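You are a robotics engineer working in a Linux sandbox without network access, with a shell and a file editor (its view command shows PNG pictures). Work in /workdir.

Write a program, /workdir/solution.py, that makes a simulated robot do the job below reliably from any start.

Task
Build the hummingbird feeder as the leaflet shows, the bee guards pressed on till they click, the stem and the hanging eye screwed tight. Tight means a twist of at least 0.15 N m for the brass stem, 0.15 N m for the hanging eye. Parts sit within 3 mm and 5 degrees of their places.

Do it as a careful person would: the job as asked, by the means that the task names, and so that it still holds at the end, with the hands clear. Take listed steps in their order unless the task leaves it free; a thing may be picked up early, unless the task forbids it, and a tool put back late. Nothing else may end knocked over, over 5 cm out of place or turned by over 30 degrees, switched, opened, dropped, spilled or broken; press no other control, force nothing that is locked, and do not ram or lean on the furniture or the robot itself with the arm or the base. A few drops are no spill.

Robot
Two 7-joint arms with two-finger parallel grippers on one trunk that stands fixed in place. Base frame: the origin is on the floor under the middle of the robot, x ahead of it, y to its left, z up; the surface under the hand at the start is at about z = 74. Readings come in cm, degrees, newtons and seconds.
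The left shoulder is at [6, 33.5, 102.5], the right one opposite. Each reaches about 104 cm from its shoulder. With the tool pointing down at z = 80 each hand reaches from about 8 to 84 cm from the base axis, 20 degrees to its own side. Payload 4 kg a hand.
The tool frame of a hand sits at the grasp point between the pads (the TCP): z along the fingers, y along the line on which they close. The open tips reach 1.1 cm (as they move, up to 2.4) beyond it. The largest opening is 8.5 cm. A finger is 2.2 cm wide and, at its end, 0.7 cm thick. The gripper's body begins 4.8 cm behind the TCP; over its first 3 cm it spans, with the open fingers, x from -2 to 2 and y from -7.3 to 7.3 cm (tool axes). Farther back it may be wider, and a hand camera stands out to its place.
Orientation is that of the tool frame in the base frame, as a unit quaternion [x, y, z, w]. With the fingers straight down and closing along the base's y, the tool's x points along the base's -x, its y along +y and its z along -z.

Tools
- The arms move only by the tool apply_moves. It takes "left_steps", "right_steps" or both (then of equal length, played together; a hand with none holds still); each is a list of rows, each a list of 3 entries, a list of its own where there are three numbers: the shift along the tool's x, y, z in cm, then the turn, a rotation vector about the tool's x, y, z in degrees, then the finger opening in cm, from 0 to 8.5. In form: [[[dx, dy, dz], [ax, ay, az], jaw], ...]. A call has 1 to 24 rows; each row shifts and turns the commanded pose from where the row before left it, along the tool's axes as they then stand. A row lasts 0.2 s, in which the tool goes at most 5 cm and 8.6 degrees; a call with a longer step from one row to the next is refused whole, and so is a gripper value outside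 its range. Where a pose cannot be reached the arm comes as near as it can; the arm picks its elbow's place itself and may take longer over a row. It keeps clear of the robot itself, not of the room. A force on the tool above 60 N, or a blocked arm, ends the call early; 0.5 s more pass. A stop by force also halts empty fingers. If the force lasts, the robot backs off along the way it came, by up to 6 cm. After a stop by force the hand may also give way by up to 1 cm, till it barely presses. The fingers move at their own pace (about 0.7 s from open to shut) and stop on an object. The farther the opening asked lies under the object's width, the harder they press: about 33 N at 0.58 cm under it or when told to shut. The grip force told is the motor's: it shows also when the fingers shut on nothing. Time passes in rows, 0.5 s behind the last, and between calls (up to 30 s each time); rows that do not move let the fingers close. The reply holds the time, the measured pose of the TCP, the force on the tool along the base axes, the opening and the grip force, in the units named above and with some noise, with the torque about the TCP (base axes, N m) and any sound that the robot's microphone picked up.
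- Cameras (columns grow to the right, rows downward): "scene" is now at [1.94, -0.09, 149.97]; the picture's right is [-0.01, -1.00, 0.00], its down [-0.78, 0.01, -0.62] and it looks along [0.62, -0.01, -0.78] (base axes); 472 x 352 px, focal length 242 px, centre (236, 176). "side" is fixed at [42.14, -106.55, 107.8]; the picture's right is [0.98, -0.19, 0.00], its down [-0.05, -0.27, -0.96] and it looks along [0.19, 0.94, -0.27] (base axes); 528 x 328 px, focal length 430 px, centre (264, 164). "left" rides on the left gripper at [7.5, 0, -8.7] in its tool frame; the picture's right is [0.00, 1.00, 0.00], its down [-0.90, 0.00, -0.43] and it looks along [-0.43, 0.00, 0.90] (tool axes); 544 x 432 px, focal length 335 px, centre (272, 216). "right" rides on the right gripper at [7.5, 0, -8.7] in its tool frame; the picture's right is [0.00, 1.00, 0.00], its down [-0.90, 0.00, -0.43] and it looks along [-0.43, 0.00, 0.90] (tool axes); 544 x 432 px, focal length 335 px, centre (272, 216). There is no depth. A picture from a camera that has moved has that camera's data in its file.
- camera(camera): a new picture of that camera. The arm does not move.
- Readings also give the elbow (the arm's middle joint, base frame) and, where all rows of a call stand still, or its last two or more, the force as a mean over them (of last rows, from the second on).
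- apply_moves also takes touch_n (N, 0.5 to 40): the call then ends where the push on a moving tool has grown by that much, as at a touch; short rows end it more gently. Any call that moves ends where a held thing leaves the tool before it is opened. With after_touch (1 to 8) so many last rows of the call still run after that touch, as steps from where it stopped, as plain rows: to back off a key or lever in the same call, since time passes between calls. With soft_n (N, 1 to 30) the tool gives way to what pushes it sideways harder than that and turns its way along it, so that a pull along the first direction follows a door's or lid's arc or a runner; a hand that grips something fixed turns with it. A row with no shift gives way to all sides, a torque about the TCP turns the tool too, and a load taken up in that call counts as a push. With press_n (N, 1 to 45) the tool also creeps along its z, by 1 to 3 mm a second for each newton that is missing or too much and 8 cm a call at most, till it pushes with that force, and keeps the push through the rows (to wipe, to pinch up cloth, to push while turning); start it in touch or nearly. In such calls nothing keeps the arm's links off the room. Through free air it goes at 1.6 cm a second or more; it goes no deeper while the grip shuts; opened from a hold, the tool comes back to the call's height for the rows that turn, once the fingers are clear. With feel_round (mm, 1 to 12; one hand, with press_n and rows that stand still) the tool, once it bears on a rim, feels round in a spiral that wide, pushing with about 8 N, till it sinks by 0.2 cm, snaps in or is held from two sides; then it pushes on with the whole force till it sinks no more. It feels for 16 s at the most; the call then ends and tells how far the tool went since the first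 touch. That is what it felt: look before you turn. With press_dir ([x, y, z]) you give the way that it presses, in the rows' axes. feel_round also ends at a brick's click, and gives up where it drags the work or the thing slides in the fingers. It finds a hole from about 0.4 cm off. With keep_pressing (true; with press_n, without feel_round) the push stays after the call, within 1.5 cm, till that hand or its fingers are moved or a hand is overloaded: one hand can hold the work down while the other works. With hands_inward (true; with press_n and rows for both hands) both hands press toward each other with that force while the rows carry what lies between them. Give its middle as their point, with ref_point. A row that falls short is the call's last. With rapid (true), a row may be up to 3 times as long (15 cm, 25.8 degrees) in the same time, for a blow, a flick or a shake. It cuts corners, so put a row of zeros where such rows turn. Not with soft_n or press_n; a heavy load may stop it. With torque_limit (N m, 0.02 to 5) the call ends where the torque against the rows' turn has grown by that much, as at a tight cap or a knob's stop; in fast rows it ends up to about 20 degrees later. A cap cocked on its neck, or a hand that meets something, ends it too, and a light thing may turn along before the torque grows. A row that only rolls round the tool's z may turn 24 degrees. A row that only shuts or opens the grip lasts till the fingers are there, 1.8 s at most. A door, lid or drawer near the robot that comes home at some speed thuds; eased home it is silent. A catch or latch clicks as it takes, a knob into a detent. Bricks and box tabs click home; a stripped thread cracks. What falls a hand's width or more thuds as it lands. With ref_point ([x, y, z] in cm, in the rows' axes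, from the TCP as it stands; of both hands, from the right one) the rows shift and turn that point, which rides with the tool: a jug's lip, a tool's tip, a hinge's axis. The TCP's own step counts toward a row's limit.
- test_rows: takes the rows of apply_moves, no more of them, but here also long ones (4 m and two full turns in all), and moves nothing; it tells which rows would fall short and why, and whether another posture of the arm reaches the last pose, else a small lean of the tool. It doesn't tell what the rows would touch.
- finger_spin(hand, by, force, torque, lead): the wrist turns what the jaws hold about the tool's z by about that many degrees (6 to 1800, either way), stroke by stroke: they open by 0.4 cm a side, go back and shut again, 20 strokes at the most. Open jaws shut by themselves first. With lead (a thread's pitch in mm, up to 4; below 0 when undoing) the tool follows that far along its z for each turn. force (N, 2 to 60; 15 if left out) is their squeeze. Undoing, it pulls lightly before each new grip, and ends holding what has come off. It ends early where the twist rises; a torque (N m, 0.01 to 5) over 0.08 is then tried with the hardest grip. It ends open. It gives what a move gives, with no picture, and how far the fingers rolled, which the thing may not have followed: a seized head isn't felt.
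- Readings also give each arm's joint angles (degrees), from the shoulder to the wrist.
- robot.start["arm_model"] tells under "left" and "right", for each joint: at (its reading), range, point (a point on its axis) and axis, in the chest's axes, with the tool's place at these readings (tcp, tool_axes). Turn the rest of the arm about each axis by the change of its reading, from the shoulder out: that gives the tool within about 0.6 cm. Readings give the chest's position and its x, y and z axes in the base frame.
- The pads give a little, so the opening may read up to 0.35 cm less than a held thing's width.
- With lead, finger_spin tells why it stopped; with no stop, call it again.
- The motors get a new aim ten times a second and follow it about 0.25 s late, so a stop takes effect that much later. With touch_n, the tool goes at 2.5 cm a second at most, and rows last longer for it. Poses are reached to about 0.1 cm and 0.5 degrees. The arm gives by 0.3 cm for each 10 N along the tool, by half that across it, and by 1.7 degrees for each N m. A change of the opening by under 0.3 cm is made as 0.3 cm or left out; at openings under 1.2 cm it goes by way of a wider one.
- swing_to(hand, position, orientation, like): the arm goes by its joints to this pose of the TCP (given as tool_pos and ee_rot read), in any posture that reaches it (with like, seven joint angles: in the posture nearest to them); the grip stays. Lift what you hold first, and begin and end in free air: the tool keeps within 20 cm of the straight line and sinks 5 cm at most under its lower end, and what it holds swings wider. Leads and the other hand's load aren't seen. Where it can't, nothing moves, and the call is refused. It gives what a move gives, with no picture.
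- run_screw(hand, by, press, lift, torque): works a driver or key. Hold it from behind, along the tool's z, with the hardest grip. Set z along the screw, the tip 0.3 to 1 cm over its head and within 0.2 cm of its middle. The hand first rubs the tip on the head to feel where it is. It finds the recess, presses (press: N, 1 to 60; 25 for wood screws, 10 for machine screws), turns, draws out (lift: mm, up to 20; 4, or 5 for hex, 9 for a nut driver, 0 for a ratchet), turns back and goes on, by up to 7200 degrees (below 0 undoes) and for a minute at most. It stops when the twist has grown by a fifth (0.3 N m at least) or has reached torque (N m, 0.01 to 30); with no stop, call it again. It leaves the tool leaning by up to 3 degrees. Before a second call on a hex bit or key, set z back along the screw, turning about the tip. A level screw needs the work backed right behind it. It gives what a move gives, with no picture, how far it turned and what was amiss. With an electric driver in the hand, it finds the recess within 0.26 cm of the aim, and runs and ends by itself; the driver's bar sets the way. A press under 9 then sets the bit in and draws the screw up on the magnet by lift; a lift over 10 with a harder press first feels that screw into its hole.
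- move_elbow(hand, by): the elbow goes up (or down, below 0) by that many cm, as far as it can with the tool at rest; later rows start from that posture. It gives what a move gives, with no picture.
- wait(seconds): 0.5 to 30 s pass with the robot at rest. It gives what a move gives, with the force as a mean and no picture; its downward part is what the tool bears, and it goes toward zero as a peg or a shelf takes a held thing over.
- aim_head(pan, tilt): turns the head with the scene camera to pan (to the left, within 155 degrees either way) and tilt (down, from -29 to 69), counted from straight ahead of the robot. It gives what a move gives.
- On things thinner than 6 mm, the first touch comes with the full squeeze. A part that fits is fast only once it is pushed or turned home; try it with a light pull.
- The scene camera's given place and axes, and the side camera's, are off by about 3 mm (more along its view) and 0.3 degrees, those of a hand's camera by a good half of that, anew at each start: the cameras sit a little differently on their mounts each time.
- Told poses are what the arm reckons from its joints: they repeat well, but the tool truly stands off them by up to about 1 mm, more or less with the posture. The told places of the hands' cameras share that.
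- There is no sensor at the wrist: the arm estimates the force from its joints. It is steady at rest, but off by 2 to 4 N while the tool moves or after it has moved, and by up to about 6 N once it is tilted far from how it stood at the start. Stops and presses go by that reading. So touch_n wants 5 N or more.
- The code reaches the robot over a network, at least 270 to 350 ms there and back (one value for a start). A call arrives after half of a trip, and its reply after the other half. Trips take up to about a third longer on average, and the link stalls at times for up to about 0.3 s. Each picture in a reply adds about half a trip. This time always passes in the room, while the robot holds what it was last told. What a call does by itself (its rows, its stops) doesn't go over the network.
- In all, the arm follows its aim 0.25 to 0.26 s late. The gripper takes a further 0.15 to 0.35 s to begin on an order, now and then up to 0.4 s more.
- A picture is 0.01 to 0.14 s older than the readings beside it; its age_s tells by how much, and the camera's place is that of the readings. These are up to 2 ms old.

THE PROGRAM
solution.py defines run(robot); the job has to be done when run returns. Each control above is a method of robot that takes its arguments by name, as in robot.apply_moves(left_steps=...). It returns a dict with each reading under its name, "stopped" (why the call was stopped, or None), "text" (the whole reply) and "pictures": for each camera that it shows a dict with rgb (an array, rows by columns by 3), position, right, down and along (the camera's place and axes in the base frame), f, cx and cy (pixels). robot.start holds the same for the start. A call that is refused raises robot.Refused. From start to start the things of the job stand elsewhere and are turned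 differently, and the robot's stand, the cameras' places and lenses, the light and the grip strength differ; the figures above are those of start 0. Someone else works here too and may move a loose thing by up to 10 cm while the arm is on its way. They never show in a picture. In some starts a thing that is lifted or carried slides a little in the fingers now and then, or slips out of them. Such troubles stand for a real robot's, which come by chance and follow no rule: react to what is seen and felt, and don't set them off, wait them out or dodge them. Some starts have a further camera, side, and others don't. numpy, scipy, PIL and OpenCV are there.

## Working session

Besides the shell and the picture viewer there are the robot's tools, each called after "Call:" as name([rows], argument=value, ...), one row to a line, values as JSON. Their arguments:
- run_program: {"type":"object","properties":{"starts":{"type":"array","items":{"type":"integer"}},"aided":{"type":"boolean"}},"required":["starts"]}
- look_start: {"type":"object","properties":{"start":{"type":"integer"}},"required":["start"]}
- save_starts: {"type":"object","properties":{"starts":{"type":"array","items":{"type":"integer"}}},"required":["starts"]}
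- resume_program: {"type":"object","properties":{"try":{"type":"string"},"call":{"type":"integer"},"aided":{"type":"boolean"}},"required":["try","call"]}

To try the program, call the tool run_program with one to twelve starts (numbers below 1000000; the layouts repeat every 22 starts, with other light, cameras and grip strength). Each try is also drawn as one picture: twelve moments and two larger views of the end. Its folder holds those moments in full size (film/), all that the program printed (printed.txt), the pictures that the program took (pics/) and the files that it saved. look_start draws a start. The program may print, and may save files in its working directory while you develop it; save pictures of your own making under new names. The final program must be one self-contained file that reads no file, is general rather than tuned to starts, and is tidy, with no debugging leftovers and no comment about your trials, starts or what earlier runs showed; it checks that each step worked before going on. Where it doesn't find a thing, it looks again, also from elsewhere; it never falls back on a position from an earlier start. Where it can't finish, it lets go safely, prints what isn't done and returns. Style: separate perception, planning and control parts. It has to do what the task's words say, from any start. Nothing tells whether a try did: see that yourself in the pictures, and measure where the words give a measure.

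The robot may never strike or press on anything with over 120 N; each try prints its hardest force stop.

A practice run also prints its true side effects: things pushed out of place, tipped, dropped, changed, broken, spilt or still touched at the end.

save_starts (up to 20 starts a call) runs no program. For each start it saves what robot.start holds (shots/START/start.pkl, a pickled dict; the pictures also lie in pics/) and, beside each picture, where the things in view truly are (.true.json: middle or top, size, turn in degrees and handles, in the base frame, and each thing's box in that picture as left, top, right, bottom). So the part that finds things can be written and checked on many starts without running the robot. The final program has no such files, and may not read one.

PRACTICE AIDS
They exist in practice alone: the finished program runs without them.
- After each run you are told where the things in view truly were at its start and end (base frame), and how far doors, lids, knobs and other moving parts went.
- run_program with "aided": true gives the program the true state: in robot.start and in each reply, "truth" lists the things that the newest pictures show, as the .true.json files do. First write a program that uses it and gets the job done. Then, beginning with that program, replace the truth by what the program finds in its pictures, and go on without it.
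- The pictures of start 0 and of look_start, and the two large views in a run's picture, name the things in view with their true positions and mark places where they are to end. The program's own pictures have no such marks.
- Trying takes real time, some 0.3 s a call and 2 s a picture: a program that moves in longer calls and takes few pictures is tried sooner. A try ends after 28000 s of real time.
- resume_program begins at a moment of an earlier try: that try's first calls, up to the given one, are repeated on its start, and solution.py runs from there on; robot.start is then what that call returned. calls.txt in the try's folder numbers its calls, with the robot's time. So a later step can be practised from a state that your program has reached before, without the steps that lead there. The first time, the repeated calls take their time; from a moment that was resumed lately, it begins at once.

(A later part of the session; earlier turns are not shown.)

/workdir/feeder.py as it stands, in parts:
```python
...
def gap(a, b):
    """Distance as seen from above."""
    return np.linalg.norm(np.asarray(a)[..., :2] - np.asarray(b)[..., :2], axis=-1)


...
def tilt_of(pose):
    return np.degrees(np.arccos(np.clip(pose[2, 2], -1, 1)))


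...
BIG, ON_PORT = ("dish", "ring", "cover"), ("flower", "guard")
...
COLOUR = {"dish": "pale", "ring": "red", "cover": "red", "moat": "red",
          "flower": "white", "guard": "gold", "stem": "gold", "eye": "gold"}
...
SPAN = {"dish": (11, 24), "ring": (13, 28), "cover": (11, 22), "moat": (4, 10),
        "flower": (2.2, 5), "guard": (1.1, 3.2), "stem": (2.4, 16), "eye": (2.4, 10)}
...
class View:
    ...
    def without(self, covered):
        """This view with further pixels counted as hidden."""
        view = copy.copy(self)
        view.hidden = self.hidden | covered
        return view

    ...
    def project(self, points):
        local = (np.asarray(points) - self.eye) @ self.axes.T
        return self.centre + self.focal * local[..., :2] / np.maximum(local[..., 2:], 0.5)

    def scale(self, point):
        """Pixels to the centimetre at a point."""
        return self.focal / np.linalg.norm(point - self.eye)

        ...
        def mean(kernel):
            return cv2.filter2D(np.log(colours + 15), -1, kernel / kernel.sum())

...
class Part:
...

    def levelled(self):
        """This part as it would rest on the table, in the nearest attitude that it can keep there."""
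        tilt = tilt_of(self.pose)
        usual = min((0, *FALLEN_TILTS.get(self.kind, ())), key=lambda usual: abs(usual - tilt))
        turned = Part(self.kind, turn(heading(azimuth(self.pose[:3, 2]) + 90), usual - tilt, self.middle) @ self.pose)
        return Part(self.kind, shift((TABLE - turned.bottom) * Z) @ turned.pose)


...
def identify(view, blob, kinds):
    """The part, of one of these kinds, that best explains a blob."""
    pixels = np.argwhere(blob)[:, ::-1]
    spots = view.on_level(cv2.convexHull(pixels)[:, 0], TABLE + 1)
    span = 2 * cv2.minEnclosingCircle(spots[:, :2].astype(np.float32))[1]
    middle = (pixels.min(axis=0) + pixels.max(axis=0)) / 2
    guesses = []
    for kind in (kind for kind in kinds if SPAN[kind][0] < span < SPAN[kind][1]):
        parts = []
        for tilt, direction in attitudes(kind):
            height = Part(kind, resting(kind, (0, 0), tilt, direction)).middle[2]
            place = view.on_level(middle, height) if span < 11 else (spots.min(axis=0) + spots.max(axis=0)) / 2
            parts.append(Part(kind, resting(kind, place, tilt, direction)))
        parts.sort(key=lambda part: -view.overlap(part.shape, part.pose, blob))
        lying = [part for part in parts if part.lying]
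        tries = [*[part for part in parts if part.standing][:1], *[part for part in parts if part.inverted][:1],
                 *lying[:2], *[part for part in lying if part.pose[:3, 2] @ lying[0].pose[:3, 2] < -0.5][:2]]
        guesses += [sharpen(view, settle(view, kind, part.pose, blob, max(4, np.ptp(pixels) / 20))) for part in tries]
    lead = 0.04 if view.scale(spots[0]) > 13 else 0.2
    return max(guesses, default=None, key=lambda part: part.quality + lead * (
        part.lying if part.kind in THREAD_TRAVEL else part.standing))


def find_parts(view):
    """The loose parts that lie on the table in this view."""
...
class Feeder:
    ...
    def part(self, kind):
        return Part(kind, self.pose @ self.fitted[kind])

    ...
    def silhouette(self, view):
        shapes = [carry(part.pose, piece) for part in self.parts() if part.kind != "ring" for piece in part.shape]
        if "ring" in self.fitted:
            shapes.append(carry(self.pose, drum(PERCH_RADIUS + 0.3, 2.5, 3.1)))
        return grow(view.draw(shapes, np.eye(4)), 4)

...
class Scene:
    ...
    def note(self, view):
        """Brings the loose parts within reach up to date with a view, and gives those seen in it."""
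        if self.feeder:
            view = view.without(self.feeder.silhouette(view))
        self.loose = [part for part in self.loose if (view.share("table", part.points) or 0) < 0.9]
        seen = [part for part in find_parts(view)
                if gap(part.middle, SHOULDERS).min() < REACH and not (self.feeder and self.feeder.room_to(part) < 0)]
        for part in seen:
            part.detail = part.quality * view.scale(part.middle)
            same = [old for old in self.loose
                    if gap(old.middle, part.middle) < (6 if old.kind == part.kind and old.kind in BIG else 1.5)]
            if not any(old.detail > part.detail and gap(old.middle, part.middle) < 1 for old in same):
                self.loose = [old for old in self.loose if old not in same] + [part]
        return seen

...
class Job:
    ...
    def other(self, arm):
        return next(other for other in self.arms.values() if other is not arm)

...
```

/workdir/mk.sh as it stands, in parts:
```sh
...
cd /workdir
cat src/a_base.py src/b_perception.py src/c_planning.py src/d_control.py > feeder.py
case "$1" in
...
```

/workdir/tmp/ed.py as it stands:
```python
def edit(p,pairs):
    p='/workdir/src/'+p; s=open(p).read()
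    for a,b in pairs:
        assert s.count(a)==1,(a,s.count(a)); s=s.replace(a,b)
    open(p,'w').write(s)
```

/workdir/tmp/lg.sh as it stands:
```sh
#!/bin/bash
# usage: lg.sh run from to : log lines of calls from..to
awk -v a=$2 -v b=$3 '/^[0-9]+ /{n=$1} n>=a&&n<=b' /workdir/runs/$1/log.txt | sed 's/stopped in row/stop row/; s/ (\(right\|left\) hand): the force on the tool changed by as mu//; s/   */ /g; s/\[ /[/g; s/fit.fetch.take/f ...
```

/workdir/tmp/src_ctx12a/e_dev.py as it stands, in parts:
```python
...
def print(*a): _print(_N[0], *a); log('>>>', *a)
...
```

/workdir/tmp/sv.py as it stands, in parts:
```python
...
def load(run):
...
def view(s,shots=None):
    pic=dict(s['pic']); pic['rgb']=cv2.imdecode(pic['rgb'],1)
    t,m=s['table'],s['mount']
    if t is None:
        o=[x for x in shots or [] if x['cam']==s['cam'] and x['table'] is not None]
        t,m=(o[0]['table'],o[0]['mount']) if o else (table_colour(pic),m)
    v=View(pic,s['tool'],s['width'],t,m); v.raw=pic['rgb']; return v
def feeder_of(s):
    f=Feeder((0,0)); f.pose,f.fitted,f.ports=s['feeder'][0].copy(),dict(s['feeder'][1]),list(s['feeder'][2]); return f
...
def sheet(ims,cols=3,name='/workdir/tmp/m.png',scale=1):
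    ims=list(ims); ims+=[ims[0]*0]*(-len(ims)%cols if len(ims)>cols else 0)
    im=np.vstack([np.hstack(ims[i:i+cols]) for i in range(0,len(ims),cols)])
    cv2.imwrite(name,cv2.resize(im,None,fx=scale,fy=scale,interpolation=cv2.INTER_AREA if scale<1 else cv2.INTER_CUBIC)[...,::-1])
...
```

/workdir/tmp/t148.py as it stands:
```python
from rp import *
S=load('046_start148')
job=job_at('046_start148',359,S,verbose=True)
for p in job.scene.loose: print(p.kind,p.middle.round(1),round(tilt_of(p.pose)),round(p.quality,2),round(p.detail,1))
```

```bash
cd /workdir; sed -n 330,600p src/c_planning.py
```

```text
    near, need = obstacles[gap(obstacles, part.middle) < RADIUS[part.kind] + 4], 0.1 if hemmed_in else 0.35
    ways = [way for way in ways if clearance(way[0], closing_boxes(way[1])[:6], near) >= need]
    options = []
    for arm in arms if ways else ():
        across = max(0, -SIDE[arm.hand] * part.middle[1])
        costs = strain(arm, [lookout(part, way[0]) for way in ways], [way[0] for way in ways])
        costs += [way[3] + across / 5 + (np.inf if across > 25 else 0) for way in ways]

        def cramped(index):
            """The cost of the things about a grasp, and of earlier failures with it."""
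            pose, handle = ways[index][:2]
            boxes = closing_boxes(handle)
            if lowest(pose, boxes[6:]) < 0.8 or clearance(pose, boxes[10:], part.points) < 0.4:
                return np.inf
            stops = [shift(up * Z) @ pose for up in (0, 3, 6)] + [lookout(part, pose)]
            room = min(clearance(stop, boxes, obstacles) for stop in stops)
            failures = sum(nearly_same(pose, old) for old in scene.failed_grasps)
            return crowding(room, need) + 20 * max(0, 0.35 - room) + 5 * failures

        index, cost = cheapest(costs, cramped)
        if index is not None:
            options.append(Grasp(arm.hand, *ways[index][:3], cost))
    return min(options, key=lambda grasp: grasp.cost, default=None)


def plan_clearing(arms, scene, stray):
    """A fitted flower that hems in a stray one, its port, and a grasp to lift it off; None if there is none."""
    flowers = [(Part("flower", scene.feeder.seat("flower", port)), port) for port in scene.feeder.free_ports("guard")]
    points = scene.obstacles()
    for flower, port in sorted(flowers, key=lambda pair: gap(pair[0].middle, stray.middle)):
        obstacles = np.vstack([points[gap(points, flower.middle) > 1.8], stray.points])
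        if gap(flower.middle, stray.middle) < 4.5 and (grasp := plan_grasp(arms, flower, scene, True, obstacles)):
            return flower, port, grasp
    return None


def plan_drag(arms, scene, stray):
    """A hand and the poses in which its shut fingertips, resting on a stray guard, draw it out between two ports."""
    feeder, obstacles = scene.feeder, scene.obstacles()
    bearing = azimuth(stray.middle - feeder.place)
    bearing -= wrap(bearing - azimuth(feeder.pose[:3, 0]) - 36, 72)
    radii = max(gap(stray.middle, feeder.place), 2.6), 6.2
    spots = [upright(spot, stray.points[:, 2].max())
             for spot in (stray.middle, *(feeder.place + radius * heading(bearing) for radius in radii))]
    ways = list(itertools.product(range(0, 360, 20), (3, 7, 12), (-0.7, -0.35, 0, 0.35, 0.7)))
    stages = [[spot @ turn(heading(bearing + 90), lean) @ shift(outward * heading(bearing) + finger_end(SHUT) * Z)
               @ tool_pose(yaw) for yaw, lean, outward in ways] for spot in spots]
    stages.insert(0, [shift(5 * Z) @ pose for pose in stages[0]])
    options = []
    for arm in arms:
        index, cost = cheapest(
            strain(arm, *stages) + [lean / 6 + outward for _, lean, outward in ways],
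            lambda i: 3 * crowding(min(clearance(stage[i], gripper_boxes(SHUT), obstacles) for stage in stages), 0.1))
        if index is not None:
            options.append((cost, arm.hand, [stage[index] for stage in stages]))
    return min(options, key=lambda option: option[0])[1:] if options else None


def free_radius(scene, places):
    """How far each place is from the nearest thing on the table; the inside of the ring doesn't count as free."""
    rings = [gap(places, ring.middle) - PERCH_RADIUS for ring in scene.known("ring")]
    return np.min([cKDTree(scene.obstacles()[:, :2]).query(places[:, :2])[0], *rings], axis=0)


def plan_site(scene, dish):
    """Where to build the feeder, and the loose parts that are in the way there."""
    near = (gap(scene.CELLS, BEST_SITE) < 10) & (scene.room > 15)
    places = np.vstack([scene.CELLS[near], at_height(dish.pose, TABLE)[None, :3, 3]])
    costs = (gap(places, BEST_SITE) / 4) ** 2 + 1.5 * (np.arange(len(places)) < len(places) - 1)
    others = [part for part in scene.loose if part is not dish]
    spare = np.array([cKDTree(part.points[:, :2]).query(places[:, :2])[0] - (8.8 if part.kind == "ring" else 12.3)
                      for part in others])
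    for part, room in zip(others, spare):
        costs += np.where(room < 0, 7 if part.kind in BIG else 4, 0.3 * np.maximum(2 - room, 0))
    best = costs.argmin()
    return places[best], [part for part, room in zip(others, spare) if room[best] < 0]


def plan_push(arms, scene, part):
    """A hand, the pose in which its open fingers come up to the perch, and a push that takes the feeder to a good site.

    Where a part is given, the push leads away from it.
    """
    feeder, options, lengths = scene.feeder, [], np.arange(4, 16)
    rooms = [(old, 12.3) for old in scene.loose if old is not part] + [(part, 13.5)] * bool(part)
    obstacles = np.vstack([scene.obstacles()] + [old.points for old, _ in rooms])
    for yaw in azimuth(feeder.place - part.middle) + np.arange(-75, 76, 15) if part else range(0, 360, 15):
        sites = feeder.place + lengths[:, None] * heading(yaw)
        costs = lengths / 2 + (gap(sites, BEST_SITE) / 4) ** 2 + 4 * sum(
            np.maximum(room - gap(old.points[:, None], sites).min(axis=0), 0) for old, room in rooms)
        push = sites[costs.argmin()] - feeder.place
        start = upright(feeder.place - 11.9 * heading(yaw), TABLE + 3.2) @ tool_pose(yaw)
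        stages = [shift(8 * Z) @ start], [start], [shift(push) @ start]
        cost = costs.min() + crowding(
            min(clearance(shift(up * Z) @ start, gripper_boxes(OPEN), obstacles) for up in (0, 3, 6)), 0.3)
        options += [(cost + strain(arm, *stages)[0], arm.hand, start, push) for arm in arms]
    cost, *plan = min(options, key=lambda option: option[0])
    return plan if np.isfinite(cost) else None


def plan_put_down(arm, scene, keep_off, place=None):
    """The tool pose that rests the held part on the given place, or else on a free one."""
    load, attitude = arm.load, arm.load.attitude
    obstacles = scene.obstacles()
    if place is None:
        cells = scene.CELLS[::2, ::2][scene.room[::2, ::2] > RADIUS[load.kind] + 6]
        spare = np.minimum(free_radius(scene, cells), gap(cells, keep_off) - 13) - RADIUS[load.kind]
        ranges = gap(cells, arm.chain.shoulder)
        bother = (gap(cells, place_of(arm.pose)) / 12 + gap(cells, keep_off) / 15 + np.maximum(7 - spare, 0) / 1.5
                  + np.maximum(abs(ranges - 52) - 8, 0) / 2 + np.maximum(8 - SIDE[arm.hand] * cells[:, 1], 0) / 5)
        order = [index for index in np.argsort(bother) if spare[index] > 2][:100:5]
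        places = list(zip(cells[order], bother[order]))
    else:
        places = [(place, 0)]
    level = shift(-carry(attitude, HEIGHT[load.kind] / 2 * Z)) @ attitude
    level = shift((TABLE - carry(level, np.vstack(SHAPES[load.kind]))[:, 2].min()) * Z) @ level
    boxes = gripper_boxes(load.release)
    poses, next_grips, costs = [], [], []
    for (spot, cost), spin in itertools.product(places, range(0, 360, 20)):
        rest = Part(load.kind, shift(spot * [1, 1, 0]) @ turn(Z, spin) @ level)
        pose = rest.pose @ inverse(load.pose)
        too_low = max(0, 0.1 - lowest(pose, finger_boxes(arm.width)[:2]), 0.6 - lowest(pose, boxes[4:]))
        poses.append(shift(too_low * Z) @ pose)
        next_grips.append(raising_grip(rest) if rest.lying else pose)
        costs.append(cost)
    if not poses:
        return None
    costs = costs + strain(arm, [shift(7 * Z) @ pose for pose in poses], poses) + strain(arm, next_grips) / 2
    index, _ = cheapest(costs, lambda i: crowding(clearance(poses[i], boxes, obstacles), 0.8) + crowding(
        min(clearance(next_grips[i] @ shift(-back * Z), boxes, obstacles) for back in (0, 6)), 1.2))
    return None if index is None else poses[index]


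def plan_seating(arm, scene):
    """The tool pose that has the held part on its seat, and the port chosen (None on the feeder's axis)."""
    load, feeder = arm.load, scene.feeder
    options = [(feeder.seat(load.kind, port) @ turn(Z, spin) @ inverse(load.pose), port)
               for port in feeder.free_ports(load.kind) for spin in range(0, 360, 8)]
    stages = [[shift(8 * Z) @ pose for pose, _ in options], [pose for pose, _ in options]]
    if load.kind in THREAD_TRAVEL:
        stages += [[turn(Z, angle, feeder.place) @ pose for pose, _ in options] for angle in (-95, -190)]
    costs = strain(arm, *stages) + [gap(place_of(pose), place_of(arm.pose)) / 6 for pose, _ in options]
    obstacles = scene.obstacles(but=["cover", "dish"] + ["stem", "moat"] * (load.kind in ("moat", "eye"))
                                + ["flower"] * (load.kind == "guard"))
    boxes = gripper_boxes(load.release)
    index, _ = cheapest(costs, lambda i: crowding(
        min(clearance(shift(up * Z) @ options[i][0], boxes, obstacles) for up in (0, 3, 6)), 0.3))
    return None if index is None else options[index]


def plan_hover(arm, scene, seated, marks):
    """A pose near the seat from which the camera sees the marked points past the held part."""
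    load = arm.load
    entry = shift((ENTRY[load.kind] - SEAT[load.kind]) * Z) @ seated
    back, aside = unit(seated[:3, 0] * [-1, -1, 0]), seated[:3, 1]
    obstacles = scene.obstacles()
    poses, costs = [], []
    for up, backward, sideways in itertools.product((1.5, 2.5, 3.5, 4.5, 6, 8, 11), (0, 1.5, 3, 5),
                                                    (0, 3, -3, 6, -6, 12, -12, 15, -15)):
        pose = shift(up * Z + backward * back + sideways * aside) @ entry
        pixels = load.view.project(carry(load.view.tool @ inverse(pose), marks))
        in_view = all(load.view.clear(pixels + side).all() for side in ((8, 8), (8, -8), (-8, 8), (-8, -8)))
        poses.append(pose)
        costs.append(up + 0.4 * backward + 0.4 * abs(sideways) + (0 if in_view else 50 - 2 * up))

    def in_the_way(index):
        way = path(at_height(entry, poses[index][2, 3]), poses[index], 1, 10)
        return crowding(min(clearance(step, arm.boxes, obstacles) for step in way), 1)

    index, _ = cheapest(costs + strain(arm, poses) / 4, in_the_way)
    return shift(6 * Z) @ entry if index is None else poses[index]


def plan_travel(arm, goal, obstacles, need):
    """The corners of a low way to a goal that goes up, across and down with the room needed; None if there is none.

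    On its way across, the tool may hop over things or go round them, and it may yaw either way round.
    """
    start, boxes = arm.pose, arm.boxes
    need = min(need, max(clearance(goal, boxes, obstacles) - 0.1, 0.7))

    def free(pose):
        return lowest(pose, boxes) > 1.2 and clearance(pose, boxes, obstacles) > need

    def clear_lifts(pose):
        least = next((up for up in range(25) if free(shift(up * Z) @ pose)), 25)
        return least + np.array([0, 3, 6, 10, 15])

    ways = np.array(list(itertools.product(clear_lifts(start), clear_lifts(goal), (0, 5, 11, 18),
                                           (0, 10, -10, 22, -22), (0, 1))))
    firsts, seconds = (np.array([shift(up * Z) @ pose for up in ups]) for pose, ups in zip((start, goal), ways.T))
    middles = blend(firsts, seconds, [0.5], ways[:, 4] > 0)[0]
    middles[:, :3, 3] += ways[:, 2:3] * Z + ways[:, 3:4] * heading(azimuth(place_of(goal) - place_of(start)) + 90)
    corners = np.array([np.broadcast_to(start, firsts.shape), firsts, middles, seconds,
                        np.broadcast_to(goal, firsts.shape)])
    route = [poses for here, there, count in zip(corners, corners[1:], (3, 10, 10, 3))
             for poses in blend(here, there, np.arange(1, count + 1) / count)]
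    ends, margin = arm.chain.follow(np.tile(arm.joints, (len(ways), 1)), route)
    costs = abs(ways) @ [1, 0.7, 1.2, 0.3 if arm.load else 0.8, 15] + 2 * np.maximum(15 - arm.chain.room(ends), 0)
    index, _ = cheapest(costs + np.where(margin < 2, np.inf, np.maximum(12 - margin, 0)), lambda i: 0 if all(
        free(pose) for leg in (1, 2) for pose in path(corners[leg, i], corners[leg + 1, i], 1.5, 8)) else np.inf)
    if index is None:
        return None
    return corners[[1, 2, 3, 4] if ways[index, 2:].any() else [1, 3, 4], index]


def plan_rise(arm, height):
    """The pose so far above the tool, or less far where the arm would be stretched out there."""
    poses = np.array([shift(up * Z) @ arm.pose for up in np.linspace(height, 0, 5)])
    return poses[np.argmax(arm.chain.reach(arm.joints, arm.pose, poses, False)[1] > 10)]


def plan_press(arm, scene, port):
    """The pose in which the shut fingertips rest on a guard that is home."""
    top = carry(scene.feeder.seat("guard", port), HEIGHT["guard"] * Z)
    ways = list(itertools.product(range(0, 360, 15), (0, 10, -10)))
    poses = [shift(top) @ tool_pose(yaw, lean) @ shift(-finger_end(SHUT) * Z) for yaw, lean in ways]
    costs = strain(arm, [shift(4 * Z) @ pose for pose in poses], poses) + [abs(lean) / 2 for _, lean in ways]
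    obstacles = scene.feeder.part("stem").points
    index, _ = cheapest(costs, lambda i: crowding(
        min(clearance(shift(up * Z) @ poses[i], gripper_boxes(SHUT), obstacles) for up in (0, 3, 6)), 0.8))
    return None if index is None else poses[index]


def plan_turning_grip(arm, feeder, kind):
    """An upright pose on the stem's collar or the eye's ring from which the hand can give half a turn."""
    yaws = azimuth(feeder.part("eye").pose[:3, 1]) + np.array([0, 180]) if kind == "eye" else range(0, 360, 15)
    poses = [upright(feeder.place, TABLE + TURNING_GRIP[kind][0]) @ tool_pose(yaw) for yaw in yaws]
    costs = strain(arm, [shift(5 * Z) @ pose for pose in poses],
                   *([turn(Z, angle, feeder.place) @ pose for pose in poses] for angle in (0, -95, -190)))
    return poses[costs.argmin()] if np.isfinite(costs.min()) else None


def plan_hold(arm, worker, scene):
    """The pose in which the shut fingertips bear on the cover, between two ports on the arm's own side."""
    feeder = scene.feeder
    obstacles = np.vstack([scene.obstacles(but=["cover", "dish"]), gripper_points(worker)])
    poses, costs = [], []
    for angle, skew, lean in itertools.product(azimuth(feeder.pose[:3, 0]) + 36 + 72 * np.arange(5),
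                                               (0, 12, -12, 24, -24, 36, -36), (35, -35, 42, -42)):
        spot = feeder.place + 5.7 * heading(angle) + (SEAT["cover"] + PLATE_TOP) * Z
        corner = np.array([1.1 * np.sign(lean), 0, finger_end(SHUT)])
        poses.append(shift(spot) @ tool_pose(angle + skew + 180 * (lean > 0), lean) @ shift(-corner))
        costs.append(abs(wrap(angle + skew - 90 * SIDE[arm.hand])) / 10 + abs(skew) / 12 + abs(lean - 35) / 12)
    costs = costs + strain(arm, [pose @ shift(-12 * Z) for pose in poses], poses)
    index, _ = cheapest(costs, lambda i: crowding(min(
        clearance(shift(up * Z) @ poses[i], gripper_boxes(SHUT), obstacles) for up in (0, 2.5)), 0.3))
    return None if index is None else poses[index]


def plan_nut_grip(arm, holder, scene, swing):
    """A leaning pose on the stem's nut, with the stem passing beside the palm, that can swing clockwise."""
    obstacles = np.vstack([scene.obstacles(but=["stem", "cover", "dish"]), gripper_points(holder)])
    nut = scene.feeder.place + (SEAT["stem"] + 0.85) * Z
    poses = [shift(nut) @ tool_pose(yaw, lean) @ shift([0.1 * -np.sign(lean), 0, -1.9])
             for yaw in range(0, 360, 10) for lean in (25, -25)]
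    arcs = [[turn(Z, -swing * share, nut) @ pose for pose in poses] for share in (0, 0.5, 1)]
    costs = strain(arm, [shift(12 * Z) @ pose for pose in poses], *arcs)
    boxes = gripper_boxes(NUT_OPENING)
    index, _ = cheapest(costs, lambda i: crowding(min(
        clearance(shift(up * Z) @ arc[i], boxes, obstacles) for arc in arcs for up in (0, 5, 10)), 1.0))
    return None if index is None else poses[index]
```

```bash
cd /workdir; cp -r src tmp/src_ctx13a; cp feeder.py tmp/feeder_old.py; cat src/e_dev.py | head -75; cd tmp; cat > e9.py <<'EOF'
from ed import edit
edit('b_perception.py',[
("""    middle = (pixels.min(axis=0) + pixels.max(axis=0)) / 2
    guesses = []
    for kind in (kind for kind in kinds if SPAN[kind][0] < span < SPAN[kind][1]):
""","""    unstretched = min(span, 1.3 * np.ptp(pixels, axis=0).max() / view.scale(spots.mean(axis=0)))
    middle = (pixels.min(axis=0) + pixels.max(axis=0)) / 2
    guesses = []
    for kind in (kind for kind in kinds if SPAN[kind][0] < span and unstretched < SPAN[kind][1]):
"""),
("""            same = [old for old in self.loose
                    if gap(old.middle, part.middle) < (6 if old.kind == part.kind and old.kind in BIG else 1.5)]
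""","""            same = [old for old in self.loose if old.may_be(part)]
"""),
('''    def levelled(self):
''','''    def may_be(self, other):
        """Whether this and another sighting lie so close that they must be of one thing."""
        if COLOUR[self.kind] == COLOUR[other.kind] and gap(self.points, other.middle).min() < 0.5:
            return True
        return gap(self.middle, other.middle) < (6 if self.kind == other.kind and self.kind in BIG else 1.5)

    def levelled(self):
'''),
])
EOF
python3 e9.py; cd ..; ./mk.sh; cd tmp; python3 t148.py | tail -9
```

```text
# ---- development only
import pickle, sys, time, traceback
np.set_printoptions(suppress=True, precision=2, linewidth=200)
_LOG = open("log.txt", "w"); _SHOTS = []; _N = [0]; _JOB = []
_KIND = {'nectar dish':'dish','perch ring':'ring','feeder cover':'cover','flower':'flower','bee guard':'guard','ant moat':'moat','brass stem':'stem','hanging eye':'eye'}
_print = print
def log(*a): _print(*a, file=_LOG, flush=True)
def print(*a): _print(_N[0], *a); log('>>>', *a)
def _stack():
    f = sys._getframe(2); names = []
    while f:
        n = f.f_code.co_name
        if n not in ('call', 'play', 'wrapped', 'attempt', 'build', 'run', '<module>', 'picture', '<listcomp>', '_call') and 'self' in f.f_locals and isinstance(f.f_locals['self'], (Job, Arm)): names.append(n)
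        f = f.f_back
    return '.'.join(names[::-1])
_call0 = Link.call
def _call(self, name, **k):
    _N[0] += 1
    try: r = _call0(self, name, **k)
    except Trouble as t: log(_N[0], _stack(), name, 'REFUSED', t); _N[0] -= 1; raise
    R = self.readings
    if name == 'camera':
        h = k['camera']; arm = _JOB[0].arms.get(h)
        pic = dict(r['pictures'][h]); pic['rgb'] = cv2.imencode('.png', pic['rgb'])[1]
        _SHOTS.append(dict(n=_N[0], tag=_stack(), cam=h, pic=pic, truth=r.get('truth'), tool=arm.pose, width=arm.width, table=arm.table, mount=arm.mount_error,
                           load=arm.load and (arm.load.kind, arm.load.pose), feeder=_JOB[0].feeder and (_JOB[0].feeder.pose.copy(), dict(_JOB[0].feeder.fitted), list(_JOB[0].feeder.ports))))
        log(_N[0], _stack(), 'shot', len(_SHOTS) - 1)
    else:
        h = k.get('hand') or ('left' if 'left_steps' in k else 'right' if 'right_steps' in k else _JOB[0].arm.hand)
        arm = _JOB[0].arms[h]; lean, yaw = split(arm.pose[None])
        extra = ' | '.join(l[:70] for l in r['text'].split('\n') if l and not l.startswith(('left_', 'right_', 'chest', 'head pan', 'time')) and 'joints allow' not in l)
        log(_N[0], _stack(), f"{R['time']:.0f}s", h[0], len(k.get(h + '_steps', ())), place_of(arm.pose), f'y{yaw[0]:.0f} l{np.degrees(np.linalg.norm(lean)):.1f}', 'w', arm.width, 'F', np.round(arm.reading('wrist_force')).astype(int), 'M', arm.reading('moment')[2], 'q', np.round(arm.joints).astype(int), extra)
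    return r
Link.call = _call
def _truth(kind, p):
    T = [t for t in (_JOB[0].link.readings.get('truth') or []) if _KIND.get(t['name']) == kind]
    if not T: return ''
    t = min(T, key=lambda t: gap(t['centre'], p)); return f"true {t['centre']} yaw {t['yaw']} tilt {t['tilt']} err {(np.asarray(p) - t['centre'])[:2]}"
def _trace(owner, name, show):
    f = globals()[name] if owner is None else getattr(owner, name)
    def wrapped(*a, **k):
        t = time.process_time(); r = f(*a, **k); text = show(r, *a)
        if text is not None: log('     ', name, f'({time.process_time() - t:.1f})', text)
        return r
    if owner is None: globals()[name] = wrapped
    else: setattr(owner, name, wrapped)
def _p(part): return f'{part.kind} {part.middle} t{tilt_of(part.pose):.0f} q{part.quality:.2f} {_truth(part.kind, part.middle)}'
def _t(pose):
    if pose is None: return 'None'
    lean, yaw = split(pose[None]); return f'{place_of(pose)} y{yaw[0]:.0f} l{np.degrees(np.linalg.norm(lean)):.0f}'
_trace(Job, 'sight', lambda r, *a: _p(r))
_trace(Job, 'first_look', lambda r, j: f'{[a.mount_error for a in j.arms.values()]} foreign {len(j.scene.foreign)}\n' + '\n'.join('         ' + _p(p) for p in j.scene.loose))
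_trace(None, "plan_grasp", lambda r, arms, part, *s: f'{part.kind} ' + (f'{r.hand} {r.purpose} {r.cost:.1f} {_t(r.pose)}' if r else 'None'))
_trace(None, 'plan_site', lambda r, *a: f'{r[0]} {[p.kind for p in r[1]]}')
_trace(None, 'plan_seating', lambda r, *a: f'{_t(r[0])} port {r[1]}' if r else 'None')
for _n in ('plan_put_down', 'plan_hold', 'plan_nut_grip'): _trace(None, _n, lambda r, *a: _t(r))
_trace(None, 'measure_held', lambda r, v, part: 'None' if r is None else f'shift {place_of(r) - place_of(part.pose)} ' + _p(Part(part.kind, r)))
_trace(Feeder, 'follow', lambda r, f, v: f"{r} {f.place[:2]} spin {azimuth(f.pose[:3, 0]):.1f} {_truth('dish', f.place)}")
_trace(Feeder, 'centre_on_brass', lambda r, f, *a: None if r else 'no')
_trace(Feeder, 'find_ports', lambda r, f, v: f"{r} spin {azimuth(f.pose[:3, 0]):.1f} {_truth('cover', f.place)}")
_trace(Feeder, 'port_place', lambda r, f, v, port: f"{r} off {r - f.seat('cover', port)[:3, 3] - PORT_TOP * Z}")
_trace(Feeder, 'shows', lambda r, f, v, kind, port: f"{kind} {r} {_truth(kind, place_of(f.seat(kind, port)))}")
def run(robot):
    job = Job(robot); _JOB.append(job); t = time.time()
    try: job.build()
    except Exception: log(traceback.format_exc()); _print(traceback.format_exc()[-700:])
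    finally:
        pickle.dump(_SHOTS, open('shots.pkl', 'wb')); _print(f"{_N[0]} calls, {job.link.readings['time']:.0f} s robot, {time.time() - t:.0f} s real")
_trace(None, 'find_stray', lambda r, *a: 'None' if r is None else _p(r) + f' bottom {r.bottom:.2f}')
_trace(None, 'plan_push', lambda r, *a: 'None' if r is None else f'{r[0]} {_t(r[1])} {r[2]}')
_trace(None, 'plan_drag', lambda r, *a: 'None' if r is None else f'{r[0]} ' + ' '.join(_t(p) for p in r[1]))
332 install.put_on.fetch.take.sight.look [('guard', [49.3, -24.9], 90, np.float64(0.63))]
344 install.put_on.fetch.take.sight.look [('guard', [49.2, -23.8], 90, np.float64(0.9))]
346 install.put_on.fetch.take.sight.look_over.look [('guard', [49.0, -25.0], 180, np.float64(0.7))]
357 install.put_on.fetch.take.sight.look [('guard', [48.4, -23.4], 90, np.float64(1.01))]
359 install.put_on.fetch.take.sight.look_over.look [('guard', [48.4, -23.5], 90, np.float64(0.87))]
moat [36.5 49.3 75.4] 0 0.87 6.9
dish [48.  -2.  77.2] 0 0.93 10.7
eye [48.8 38.9 74.8] 103 0.81 8.9
guard [ 48.4 -23.4  74.8] 90 1.01 17.2
```

```bash
cd /workdir/tmp; cat > t_span.py <<'EOF'
import sys,glob,os
from sv import *
import feeder_old as O
KIND = {'nectar dish':'dish','perch ring':'ring','feeder cover':'cover','flower':'flower','bee guard':'guard','ant moat':'moat','brass stem':'stem','hanging eye':'eye'}
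def near(s,p):
    T=[t for t in (s['truth'] or []) if t['name'] in KIND]
    if not T: return ''
    t=min(T,key=lambda t:gap(t['centre'],p.middle)); return f"true {KIND[t['name']]} t{t['tilt']} d{gap(t['centre'],p.middle):.1f}"
for run in sys.argv[1:]:
    try: S=load(run)
    except Exception as e: print(run,e); continue
    n=0
    for s in S:
        t=s['tag']
        if not(t.startswith('first_look') or t.endswith('sight.look') or 'sight.look_over' in t or 'search' in t): continue
        v=view(s,S)
        if s['feeder']: v=v.without(feeder_of(s).silhouette(v))
        a,b=O.find_parts(v),find_parts(v); n+=1
        key=lambda p:(p.kind,round(tilt_of(p.pose)),tuple(p.middle.round(1)))
        for p in a:
            if key(p) not in map(key,b): print(run,s['n'],t[-14:],'OLD',key(p)[:2],p.middle.round(1),round(p.quality,2),near(s,p))
        for p in b:
            if key(p) not in map(key,a): print(run,s['n'],t[-14:],'NEW',key(p)[:2],p.middle.round(1),round(p.quality,2),near(s,p))
    print(run,n,'views',flush=True)
EOF
(timeout 560 python3 t_span.py $(ls ../runs | grep -E '^046' ) > o1.txt 2>&1 & timeout 560 python3 t_span.py $(ls ../runs | grep -E '^03[6-9]' | head -14) > o2.txt 2>&1; wait); cat o1.txt o2.txt | cut -c1-150
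```

```text
046_start144 33 views
046_start145 32 views
046_start146 33 views
046_start147 23 first_look NEW ('guard', 0) [ 62.1 -50.4  74.8] 0.94 true guard t0 d0.3
046_start147 32 views
046_start148 344 ake.sight.look OLD ('stem', 95) [ 49.  -24.9  75. ] 0.58 true guard t134 d0.4
046_start148 344 ake.sight.look NEW ('guard', 90) [ 49.2 -23.8  74.8] 0.9 true guard t134 d0.9
046_start148 357 ake.sight.look OLD ('eye', 103) [ 48.4 -21.8  74.8] 0.54 true guard t90 d1.7
046_start148 357 ake.sight.look NEW ('guard', 90) [ 48.4 -23.4  74.8] 1.01 true guard t90 d0.2
046_start148 107 views
046_start149 34 views
046_start150 33 views
046_start151 218 ake.sight.look NEW ('guard', 0) [56.  -1.6 74.8] 0.93 true guard t0 d0.2
046_start151 34 views
046_start152 311 ake.sight.look OLD ('stem', 95) [ 61.3 -22.1  75. ] 0.55 true guard t90 d0.9
046_start152 311 ake.sight.look NEW ('guard', 90) [ 61.  -23.   74.8] 0.9 true guard t90 d0.1
046_start152 36 views
046_start153 32 views
046_start154 73 ake.sight.look NEW ('moat', 0) [34.5 16.3 75.4] 0.89 true moat t0 d0.1
046_start154 32 views
046_start155 31 views
036_start60 0 views
037_start68 0 views
038_start60 14 views
039_start68 11 views
```

```bash
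cd /workdir/tmp; ls ../runs | sed 's/_start.*//' | uniq -c | tr '\n' ';'; echo; (timeout 560 python3 t_span.py $(ls ../runs | grep -E '^03[0-2]' | head -16) > o1.txt 2>&1 & timeout 560 python3 t_span.py $(ls ../runs | grep -E '^03[3-5]' | head -16) > o2.txt 2>&1; wait); cat o1.txt o2.txt | cut -c1-150
```

```text
      1 003;      1 004;      1 005;      1 006;      1 007;      1 008;      1 009;      1 010;      1 011;      1 012;      1 013;      1 014;      1 015;      1 016;      1 017;      1 018;     12 019;      1 020;      1 021;      1 022;      4 023;      1 024;      1 025;      8 026;      8 027;     12 028;     10 029;      6 030;      1 031;      1 032;      1 033;     12 034;      1 035;      1 036;      1 037;      1 038;      1 039;     12 040;      1 041;      1 042;     12 043;     12 044;      1 045;     12 046;
030_start51 50 ake.sight.look NEW ('guard', 0) [ 78.  -26.8  74.8] 0.85 true guard t0 d0.5
030_start51 259 ake.sight.look NEW ('moat', 180) [52.1 70.5 75.4] 0.82 true moat t180 d0.1
030_start51 29 views
030_start52 27 views
030_start53 311 in.search.look NEW ('guard', 0) [ 46.2 -29.5  74.8] 0.91 true guard t0 d0.3
030_start53 389 in.search.look NEW ('guard', 0) [ 46.2 -29.6  74.8] 0.91 true guard t0 d0.2
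030_start53 779 in.search.look NEW ('guard', 0) [ 46.2 -29.6  74.8] 0.91 true guard t0 d0.2
030_start53 857 in.search.look NEW ('guard', 0) [ 46.2 -29.6  74.8] 0.92 true guard t0 d0.2
030_start53 405 views
030_start54 30 views
030_start55 73 views
030_start56 135 ake.sight.look NEW ('guard', 0) [ 57.1 -11.   74.8] 1.11 true guard t0 d0.1
030_start56 21 views
031_start42 2 views
032_start49 0 views
033_start49 39 ake.sight.look NEW ('moat', 86) [ 59.2 -17.2  76.4] 0.82 true moat t90 d0.1
033_start49 9 views
034_start57 34 views
034_start58 48 views
034_start59 22 first_look NEW ('guard', 0) [ 62.4 -50.5  74.8] 0.9 true guard t0 d0.3
034_start59 32 views
034_start60 28 views
034_start61 429 ake.sight.look OLD ('stem', 95) [ 49.1 -24.2  75. ] 0.6 true guard t90 d1.3
034_start61 429 ake.sight.look NEW ('guard', 90) [ 48.9 -23.2  74.8] 1.07 true guard t90 d0.3
034_start61 38 views
034_start62 31 views
034_start63 352 ake.sight.look OLD ('stem', 95) [61.  14.2 75. ] 0.56 true guard t90 d1.0
034_start63 352 ake.sight.look NEW ('guard', 90) [61.1 15.1 74.8] 1.05 true guard t90 d0.0
034_start63 406 ake.sight.look OLD ('stem', 95) [56.6 -8.9 75. ] 0.54 true guard t134 d0.3
034_start63 406 ake.sight.look NEW ('guard', 180) [57.2 -8.7 74.8] 0.86 true guard t134 d0.3
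034_start63 518 ake.sight.look NEW ('moat', 180) [53.1 18.5 75.4] 0.82 true moat t180 d0.1
034_start63 50 views
034_start64 343 ake.sight.look OLD ('stem', 95) [ 62.9 -16.   75. ] 0.56 true guard t90 d1.1
034_start64 343 ake.sight.look NEW ('guard', 90) [ 63.  -16.9  74.8] 0.97 true guard t90 d0.3
034_start64 345 look_over.look NEW ('guard', 0) [ 70.3 -39.   74.8] 0.94 true guard t0 d0.1
034_start64 403 ake.sight.look OLD ('stem', 95) [ 53.3 -26.   75. ] 0.56 true guard t0 d0.9
034_start64 403 ake.sight.look NEW ('guard', 180) [ 53.1 -25.3  74.8] 0.85 true guard t0 d0.2
034_start64 494 ake.sight.look OLD ('stem', 95) [ 55.3 -25.9  75. ] 0.55 true guard t0 d0.9
034_start64 494 ake.sight.look NEW ('guard', 180) [ 55.1 -25.2  74.8] 0.84 true guard t0 d0.2
034_start64 42 views
034_start65 438 ake.sight.look OLD ('stem', 95) [58.9 17.8 75. ] 0.56 true guard t0 d0.9
034_start65 438 ake.sight.look NEW ('guard', 0) [59.  16.6 74.8] 1.09 true guard t0 d0.3
034_start65 42 views
034_start66 88 ake.sight.look NEW ('moat', 0) [34.4 16.3 75.4] 0.91 true moat t0 d0.2
034_start66 41 views
034_start67 36 views
034_start68 26 views
035_start57 18 views
```

```bash
cd /workdir/tmp; cat > t_x.py <<'EOF'
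from sv import *
ims=[]
for run,ns in (('034_start64',(403,494)),('034_start65',(438,)),('034_start63',(406,))):
    S=load(run)
    for s in S:
        if s['n'] in ns:
            v=view(s,S); im=v.raw.copy()
            P=[p for p in find_parts(v) if p.kind=='guard']
            c=v.project(P[0].middle).astype(int); 
            print(run,s['n'],[(t['centre'],t['tilt']) for t in s['truth'] if t['name']=='bee guard'], P[0].middle, v.eye)
            ims.append(cv2.resize(im[max(0,c[1]-40):c[1]+40,c[0]-40:c[0]+40],(320,320),interpolation=cv2.INTER_CUBIC))
sheet(ims,4)
EOF
python3 t_x.py; bash lg.sh 034_start64 385 412 170 2>/dev/null || (cd ..; bash tmp/lg.sh 034_start64 385 412 170)
```

```text
034_start64 403 [([53.1, -25.1, 74.8], 0), ([43.2, -49.6, 74.8], 0), ([70.4, -39.1, 74.8], 0), ([49.5, -8.8, 79.8], 0), ([48.4, -56.7, 74.8], 0)] [ 53.08 -25.27  74.78] [ 53.21 -41.58  83.12]
034_start64 494 [([44.0, -10.2, 79.8], 0), ([40.5, -5.3, 79.8], 0), ([49.8, -2.5, 79.8], 0), ([49.7, -8.5, 79.8], 0), ([55.1, -25.0, 74.8], 0)] [ 55.08 -25.19  74.78] [ 55.07 -41.44  83.13]
034_start65 438 [([51.3, -6.6, 79.8], 0), ([49.8, -34.2, 74.8], 0), ([45.3, -5.8, 79.8], 0), ([45.3, -34.8, 74.8], 0), ([59.1, 16.9, 74.8], 0)] [59.02 16.62 74.78] [59.03 33.49 83.18]
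034_start63 406 [([71.4, -23.9, 74.8], 0), ([56.9, -8.8, 74.9], 134), ([40.6, 11.4, 79.8], 0), ([46.1, 8.8, 79.8], 0), ([74.1, -14.7, 74.8], 0)] [57.24 -8.73 74.78] [ 40.44 -10.4   83.47]
385 install.retrieve.look_round.look_over.travel.move._play 913s r 8 [45.41 -11.47 95.32] y90 l15.0 w 8.53 F [2 2 2] M -0.04 q [28 21 12 101 -23 56 -94] 
386 install.retrieve.look_round.look_over.look shot 100
 follow (0.1) True [45.47 -5.57] spin -39.5 true [45.5, -5.5, 77.2] yaw -165.0 err [-0.03 -0.07]
387 install.retrieve.look_round.look_over.travel.move._play 918s r 17 [51.53 -5.65 95.24] y-180 l15.1 w 8.53 F [0 0 0] M -0.13 q [24 45 -6 59 -3 90 -28] 
388 install.retrieve.look_round.look_over.look shot 101
 follow (0.1) True [45.61 -5.33] spin -39.5 true [45.5, -5.5, 77.2] yaw -165.0 err [0.11 0.17]
389 install.retrieve.look_round.look_over.travel.move._play 923s r 17 [45.62 0.75 95.31] y-90 l15.1 w 8.53 F [2 -1 0] M -0.21 q [36 43 -21 65 23 87 33] 
390 install.retrieve.look_round.look_over.look shot 102
 follow (0.1) True [45.41 -5.31] spin -39.5 true [45.5, -5.5, 77.2] yaw -165.0 err [-0.09 0.19]
391 install.retrieve.look_round.look_over.travel.move._play 928s r 17 [39.25 -5.4 95.31] y-0 l15.1 w 8.53 F [2 1 0] M -0.19 q [13 22 -46 108 36 53 104] 
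392 install.retrieve.look_round.look_over.look shot 103
 follow (0.1) True [45.21 -5.51] spin -39.5 true [45.5, -5.5, 77.2] yaw -165.0 err [-0.29 -0.01]
 follow (0.1) True [45.44 -5.42] spin -39.5 true [45.5, -5.5, 77.2] yaw -165.0 err [-0.06 0.08]
 find_ports (0.1) True spin -39.5 true [45.6, -5.5, 78.3] yaw -22.0 err [-0.16 0.08]
 shows (0.2) guard False true [49.5, -8.8, 79.8] yaw -30.0 err [0.24 6.12]
 follow (0.1) True [45.44 -5.42] spin -39.5 true [45.5, -5.5, 77.2] yaw -165.0 err [-0.06 0.08]
 find_ports (0.1) True spin -39.5 true [45.6, -5.5, 78.3] yaw -22.0 err [-0.16 0.08]
 shows (0.2) guard False true [49.5, -8.8, 79.8] yaw -30.0 err [0.24 6.12]
 follow (0.0) True [45.44 -5.42] spin -39.5 true [45.5, -5.5, 77.2] yaw -165.0 err [-0.06 0.08]
 find_ports (0.1) True spin -39.5 true [45.6, -5.5, 78.3] yaw -22.0 err [-0.16 0.08]
 shows (0.2) guard False true [49.5, -8.8, 79.8] yaw -30.0 err [0.24 6.12]
 follow (0.0) True [45.44 -5.42] spin -39.5 true [45.5, -5.5, 77.2] yaw -165.0 err [-0.06 0.08]
 find_ports (0.1) True spin -38.0 true [45.6, -5.5, 78.3] yaw -22.0 err [-0.16 0.08]
 shows (0.2) guard False true [49.5, -8.8, 79.8] yaw -30.0 err [0.17 6.23]
 follow (0.1) True [45.44 -5.41] spin -38.0 true [45.5, -5.5, 77.2] yaw -165.0 err [-0.06 0.09]
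 find_ports (0.1) True spin -40.0 true [45.6, -5.5, 78.3] yaw -22.0 err [-0.16 0.09]
 shows (0.2) guard False true [49.5, -8.8, 79.8] yaw -30.0 err [-5.29 8.34]
 follow (0.0) True [45.45 -5.42] spin -40.0 true [45.5, -5.5, 77.2] yaw -165.0 err [-0.05 0.08]
 find_ports (0.1) True spin -39.5 true [45.6, -5.5, 78.3] yaw -22.0 err [-0.15 0.08]
 shows (0.2) guard False true [49.5, -8.8, 79.8] yaw -30.0 err [-5.32 8.32]
 follow (0.0) True [45.44 -5.42] spin -39.5 true [45.5, -5.5, 77.2] yaw -165.0 err [-0.06 0.08]
 find_ports (0.1) True spin -39.5 true [45.6, -5.5, 78.3] yaw -22.0 err [-0.16 0.08]
 shows (0.2) guard False true [49.5, -8.8, 79.8] yaw -30.0 err [-5.34 8.32]
 follow (0.0) True [45.44 -5.42] spin -39.5 true [45.5, -5.5, 77.2] yaw -165.0 err [-0.06 0.08]
 find_ports (0.1) True spin -40.5 true [45.6, -5.5, 78.3] yaw -22.0 err [-0.16 0.08]
 shows (0.2) guard False true [49.5, -8.8, 79.8] yaw -30.0 err [-5.25 8.34]
 follow (0.0) True [45.44 -5.41] spin -40.5 true [45.5, -5.5, 77.2] yaw -165.0 err [-0.06 0.09]
 find_ports (0.1) True spin -39.0 true [45.6, -5.5, 78.3] yaw -22.0 err [-0.16 0.09]
 shows (0.2) guard False true [44.8, -12.8, 78.6] yaw 172.0 err [-4.45 7.65]
 follow (0.0) True [45.45 -5.42] spin -39.0 true [45.5, -5.5, 77.2] yaw -165.0 err [-0.05 0.08]
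 find_ports (0.1) True spin -39.5 true [45.6, -5.5, 78.3] yaw -22.0 err [-0.15 0.08]
 shows (0.2) guard False true [44.8, -12.8, 78.6] yaw 172.0 err [-4.44 7.69]
 follow (0.0) True [45.44 -5.42] spin -39.5 true [45.5, -5.5, 77.2] yaw -165.0 err [-0.06 0.08]
 find_ports (0.1) True spin -40.0 true [45.6, -5.5, 78.3] yaw -22.0 err [-0.16 0.08]
 shows (0.2) guard False true [44.8, -12.8, 78.6] yaw 172.0 err [-4.45 7.74]
 follow (0.1) True [45.42 -5.42] spin -40.0 true [45.5, -5.5, 77.2] yaw -165.0 err [-0.08 0.08]
 find_ports (0.1) True spin -41.5 true [45.6, -5.5, 78.3] yaw -22.0 err [-0.18 0.08]
 shows (0.2) guard False true [44.8, -12.8, 78.6] yaw 172.0 err [-4.45 7.87]
 follow (0.0) True [45.44 -5.41] spin -41.5 true [45.5, -5.5, 77.2] yaw -165.0 err [-0.06 0.09]
 find_ports (0.1) True spin -39.5 true [45.6, -5.5, 78.3] yaw -22.0 err [-0.16 0.09]
 shows (0.2) guard False true [44.8, -12.8, 78.6] yaw 172.0 err [-1.23 2.64]
 follow (0.0) True [45.44 -5.42] spin -39.5 true [45.5, -5.5, 77.2] yaw -165.0 err [-0.06 0.08]
 find_ports (0.1) True spin -39.0 true [45.6, -5.5, 78.3] yaw -22.0 err [-0.16 0.08]
 shows (0.2) guard False true [44.8, -12.8, 78.6] yaw 172.0 err [-1.19 2.62]
 follow (0.1) True [45.44 -5.42] spin -39.0 true [45.5, -5.5, 77.2] yaw -165.0 err [-0.06 0.08]
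 find_ports (0.1) True spin -40.0 true [45.6, -5.5, 78.3] yaw -22.0 err [-0.16 0.08]
 shows (0.2) guard False true [44.8, -12.8, 78.6] yaw 172.0 err [-1.27 2.66]
 follow (0.1) True [45.42 -5.42] spin -40.0 true [45.5, -5.5, 77.2] yaw -165.0 err [-0.08 0.08]
 find_ports (0.1) True spin -41.0 true [45.6, -5.5, 78.3] yaw -22.0 err [-0.18 0.08]
 shows (0.2) guard False true [44.8, -12.8, 78.6] yaw 172.0 err [-1.37 2.69]
 find_stray (0.7) guard [44.75 -12.7 78.57] t175 q0.87 true [44.8, -12.8, 78.6] yaw 172.0 err [-0.05 0.1 ] bottom 77.75
 plan_grasp (1.0) guard right rescue 3.2 [44.93 -12.97 80.42] y-60 l5
393 install.retrieve.rescue.pinch.travel.move._play 937s r 17 [44.91 -13. 82.99] y-60 l5.3 w 2.94 F [0 0 2] M -0.01 q [13 37 -26 104 29 46 64] 
394 install.retrieve.rescue.pinch.feel._play 939s r 5 [44.95 -12.93 80.43] y-60 l5.3 w 2.94 F [0 1 3] M 0.07 q [15 40 -24 105 31 43 62] 
395 install.retrieve.rescue.pinch.grip._play 940s r 2 [44.97 -12.94 80.47] y-60 l5.3 w 1.61 F [0 1 3] M 0.05 q [15 39 -24 106 31 43 62] 
396 install.retrieve.rescue.pinch.look shot 104
 plan_put_down (0.2) [53.03 -25.47 76.61] y-80 l0
397 install.retrieve.rescue.put_down.travel.move._play 945s r 15 [53.03 -25.52 78.23] y-80 l0.2 w 1.61 F [1 2 1] M -0.06 q [-5 44 -23 99 24 41 70] 
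398 install.retrieve.rescue.put_down.feel._play 949s r 12 [53.03 -25.51 76.67] y-80 l0.2 w 1.61 F [1 1 3] M 0.03 q [-5 46 -22 100 25 39 69] stop row 12
399 install.retrieve.rescue.put_down.let_go.grip._play 950s r 2 [53.03 -25.51 76.67] y-80 l0.2 w 3.01 F [1 0 3] M 0.03 q [-5 46 -22 100 25 39 69] 
400 install.retrieve.rescue.put_down.rise.move._play 951s r 1 [52.99 -25.49 79.7 ] y-80 l0.1 w 3.01 F [3 0 0] M -0.12 q [-6 43 -23 99 24 43 70] 
 plan_grasp (0.1) guard right raise 2.8 [53. -26.03 76.66] y90 l45
401 install.put_on.fetch.take.travel.move._play 957s r 24 [53.01 -28.94 81.59] y144 l32.4 w 3.01 F [2 2 0] M -0.04 q [-22 45 -11 98 -31 50 1] 
402 install.put_on.fetch.take.travel.move._play 960s r 10 [53.08 -30.29 82.41] y90 l45.2 w 3.01 F [1 2 -1] M 0.0 q [-24 50 -3 94 -45 64 -38] 
403 install.put_on.fetch.take.sight.look shot 105
404 install.put_on.fetch.take.sight.look_over.travel.move._play 964s r 15 [51.5 -24.32 87.81] y150 l0.2 w 8.53 F [0 -1 0] M -0.1 q [14 31 5 98 -4 52 -38] 
405 install.put_on.fetch.take.sight.look_over.look shot 106
 sight (0.4) guard [53.02 -24.88 74.78] t0 q1.05 true [53.1, -25.1, 74.8] yaw 152.0 err [-0.08 0.22]
 plan_grasp (0.1) guard right fit 0.4 [53.02 -24.88 76.84] y150 l0
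406 install.put_on.fetch.take.pinch.travel.move._play 967s r 7 [52.97 -25. 79.32] y150 l0.2 w 3.19 F [0 0 2] M -0.04 q [12 41 5 99 -5 40 -36] 
407 install.put_on.fetch.take.pinch.feel._play 969s r 5 [52.97 -24.99 76.85] y150 l0.2 w 3.19 F [0 1 2] M 0.1 q [12 44 4 100 -5 37 -35] 
408 install.put_on.fetch.take.pinch.grip._play 971s r 2 [52.96 -25. 76.85] y150 l0.2 w 1.61 F [0 1 2] M 0.12 q [12 44 4 100 -5 37 -35] 
409 install.put_on.fetch.take.pinch.look shot 107
 measure_held (0.0) shift [0.08 0.12 0. ] guard [53.03 -24.88 74.79] t0 q1.00 true [53.1, -25.0, 74.8] yaw 152.0 err [-0.07 0.12]
 plan_seating (0.1) [43.4 -10.13 81.81] y-147 l0 port 4
 plan_seating (0.1) [43.4 -10.13 81.81] y-147 l0 port 4
410 install.put_on._line_up.line_up.travel.move._play 975s r 13 [42.08 -11.08 84.1 ] y-147 l0.0 w 1.61 F [0 0 2] M -0.01 q [23 32 -12 108 10 42 -7] 
411 install.put_on._line_up.line_up.look shot 108
 measure_held (0.0) shift [-0. -0. 0.] guard [42.05 -10.96 82.07] t0 q1.00 true [42.2, -11.0, 82.1] yaw -145.0 err [-0.15 0.04]
 follow (0.1) True [45.44 -5.39] spin -41.0 true [45.5, -5.5, 77.2] yaw -165.0 err [-0.06 0.11]
 find_ports (0.1) True spin -40.0 true [45.6, -5.5, 78.3] yaw -22.0 err [-0.16 0.11]
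 port_place (0.1) [43.5 -10.1 79.8] off [-0.02 0.02 -0. ]
412 install.put_on.insert.move._play 977s r 2 [43.52 -10.26 83.2 ] y-147 l0.0 w 1.61 F [1 0 2] M 0.09 q [23 34 -12 105 10 42 -7] 
```

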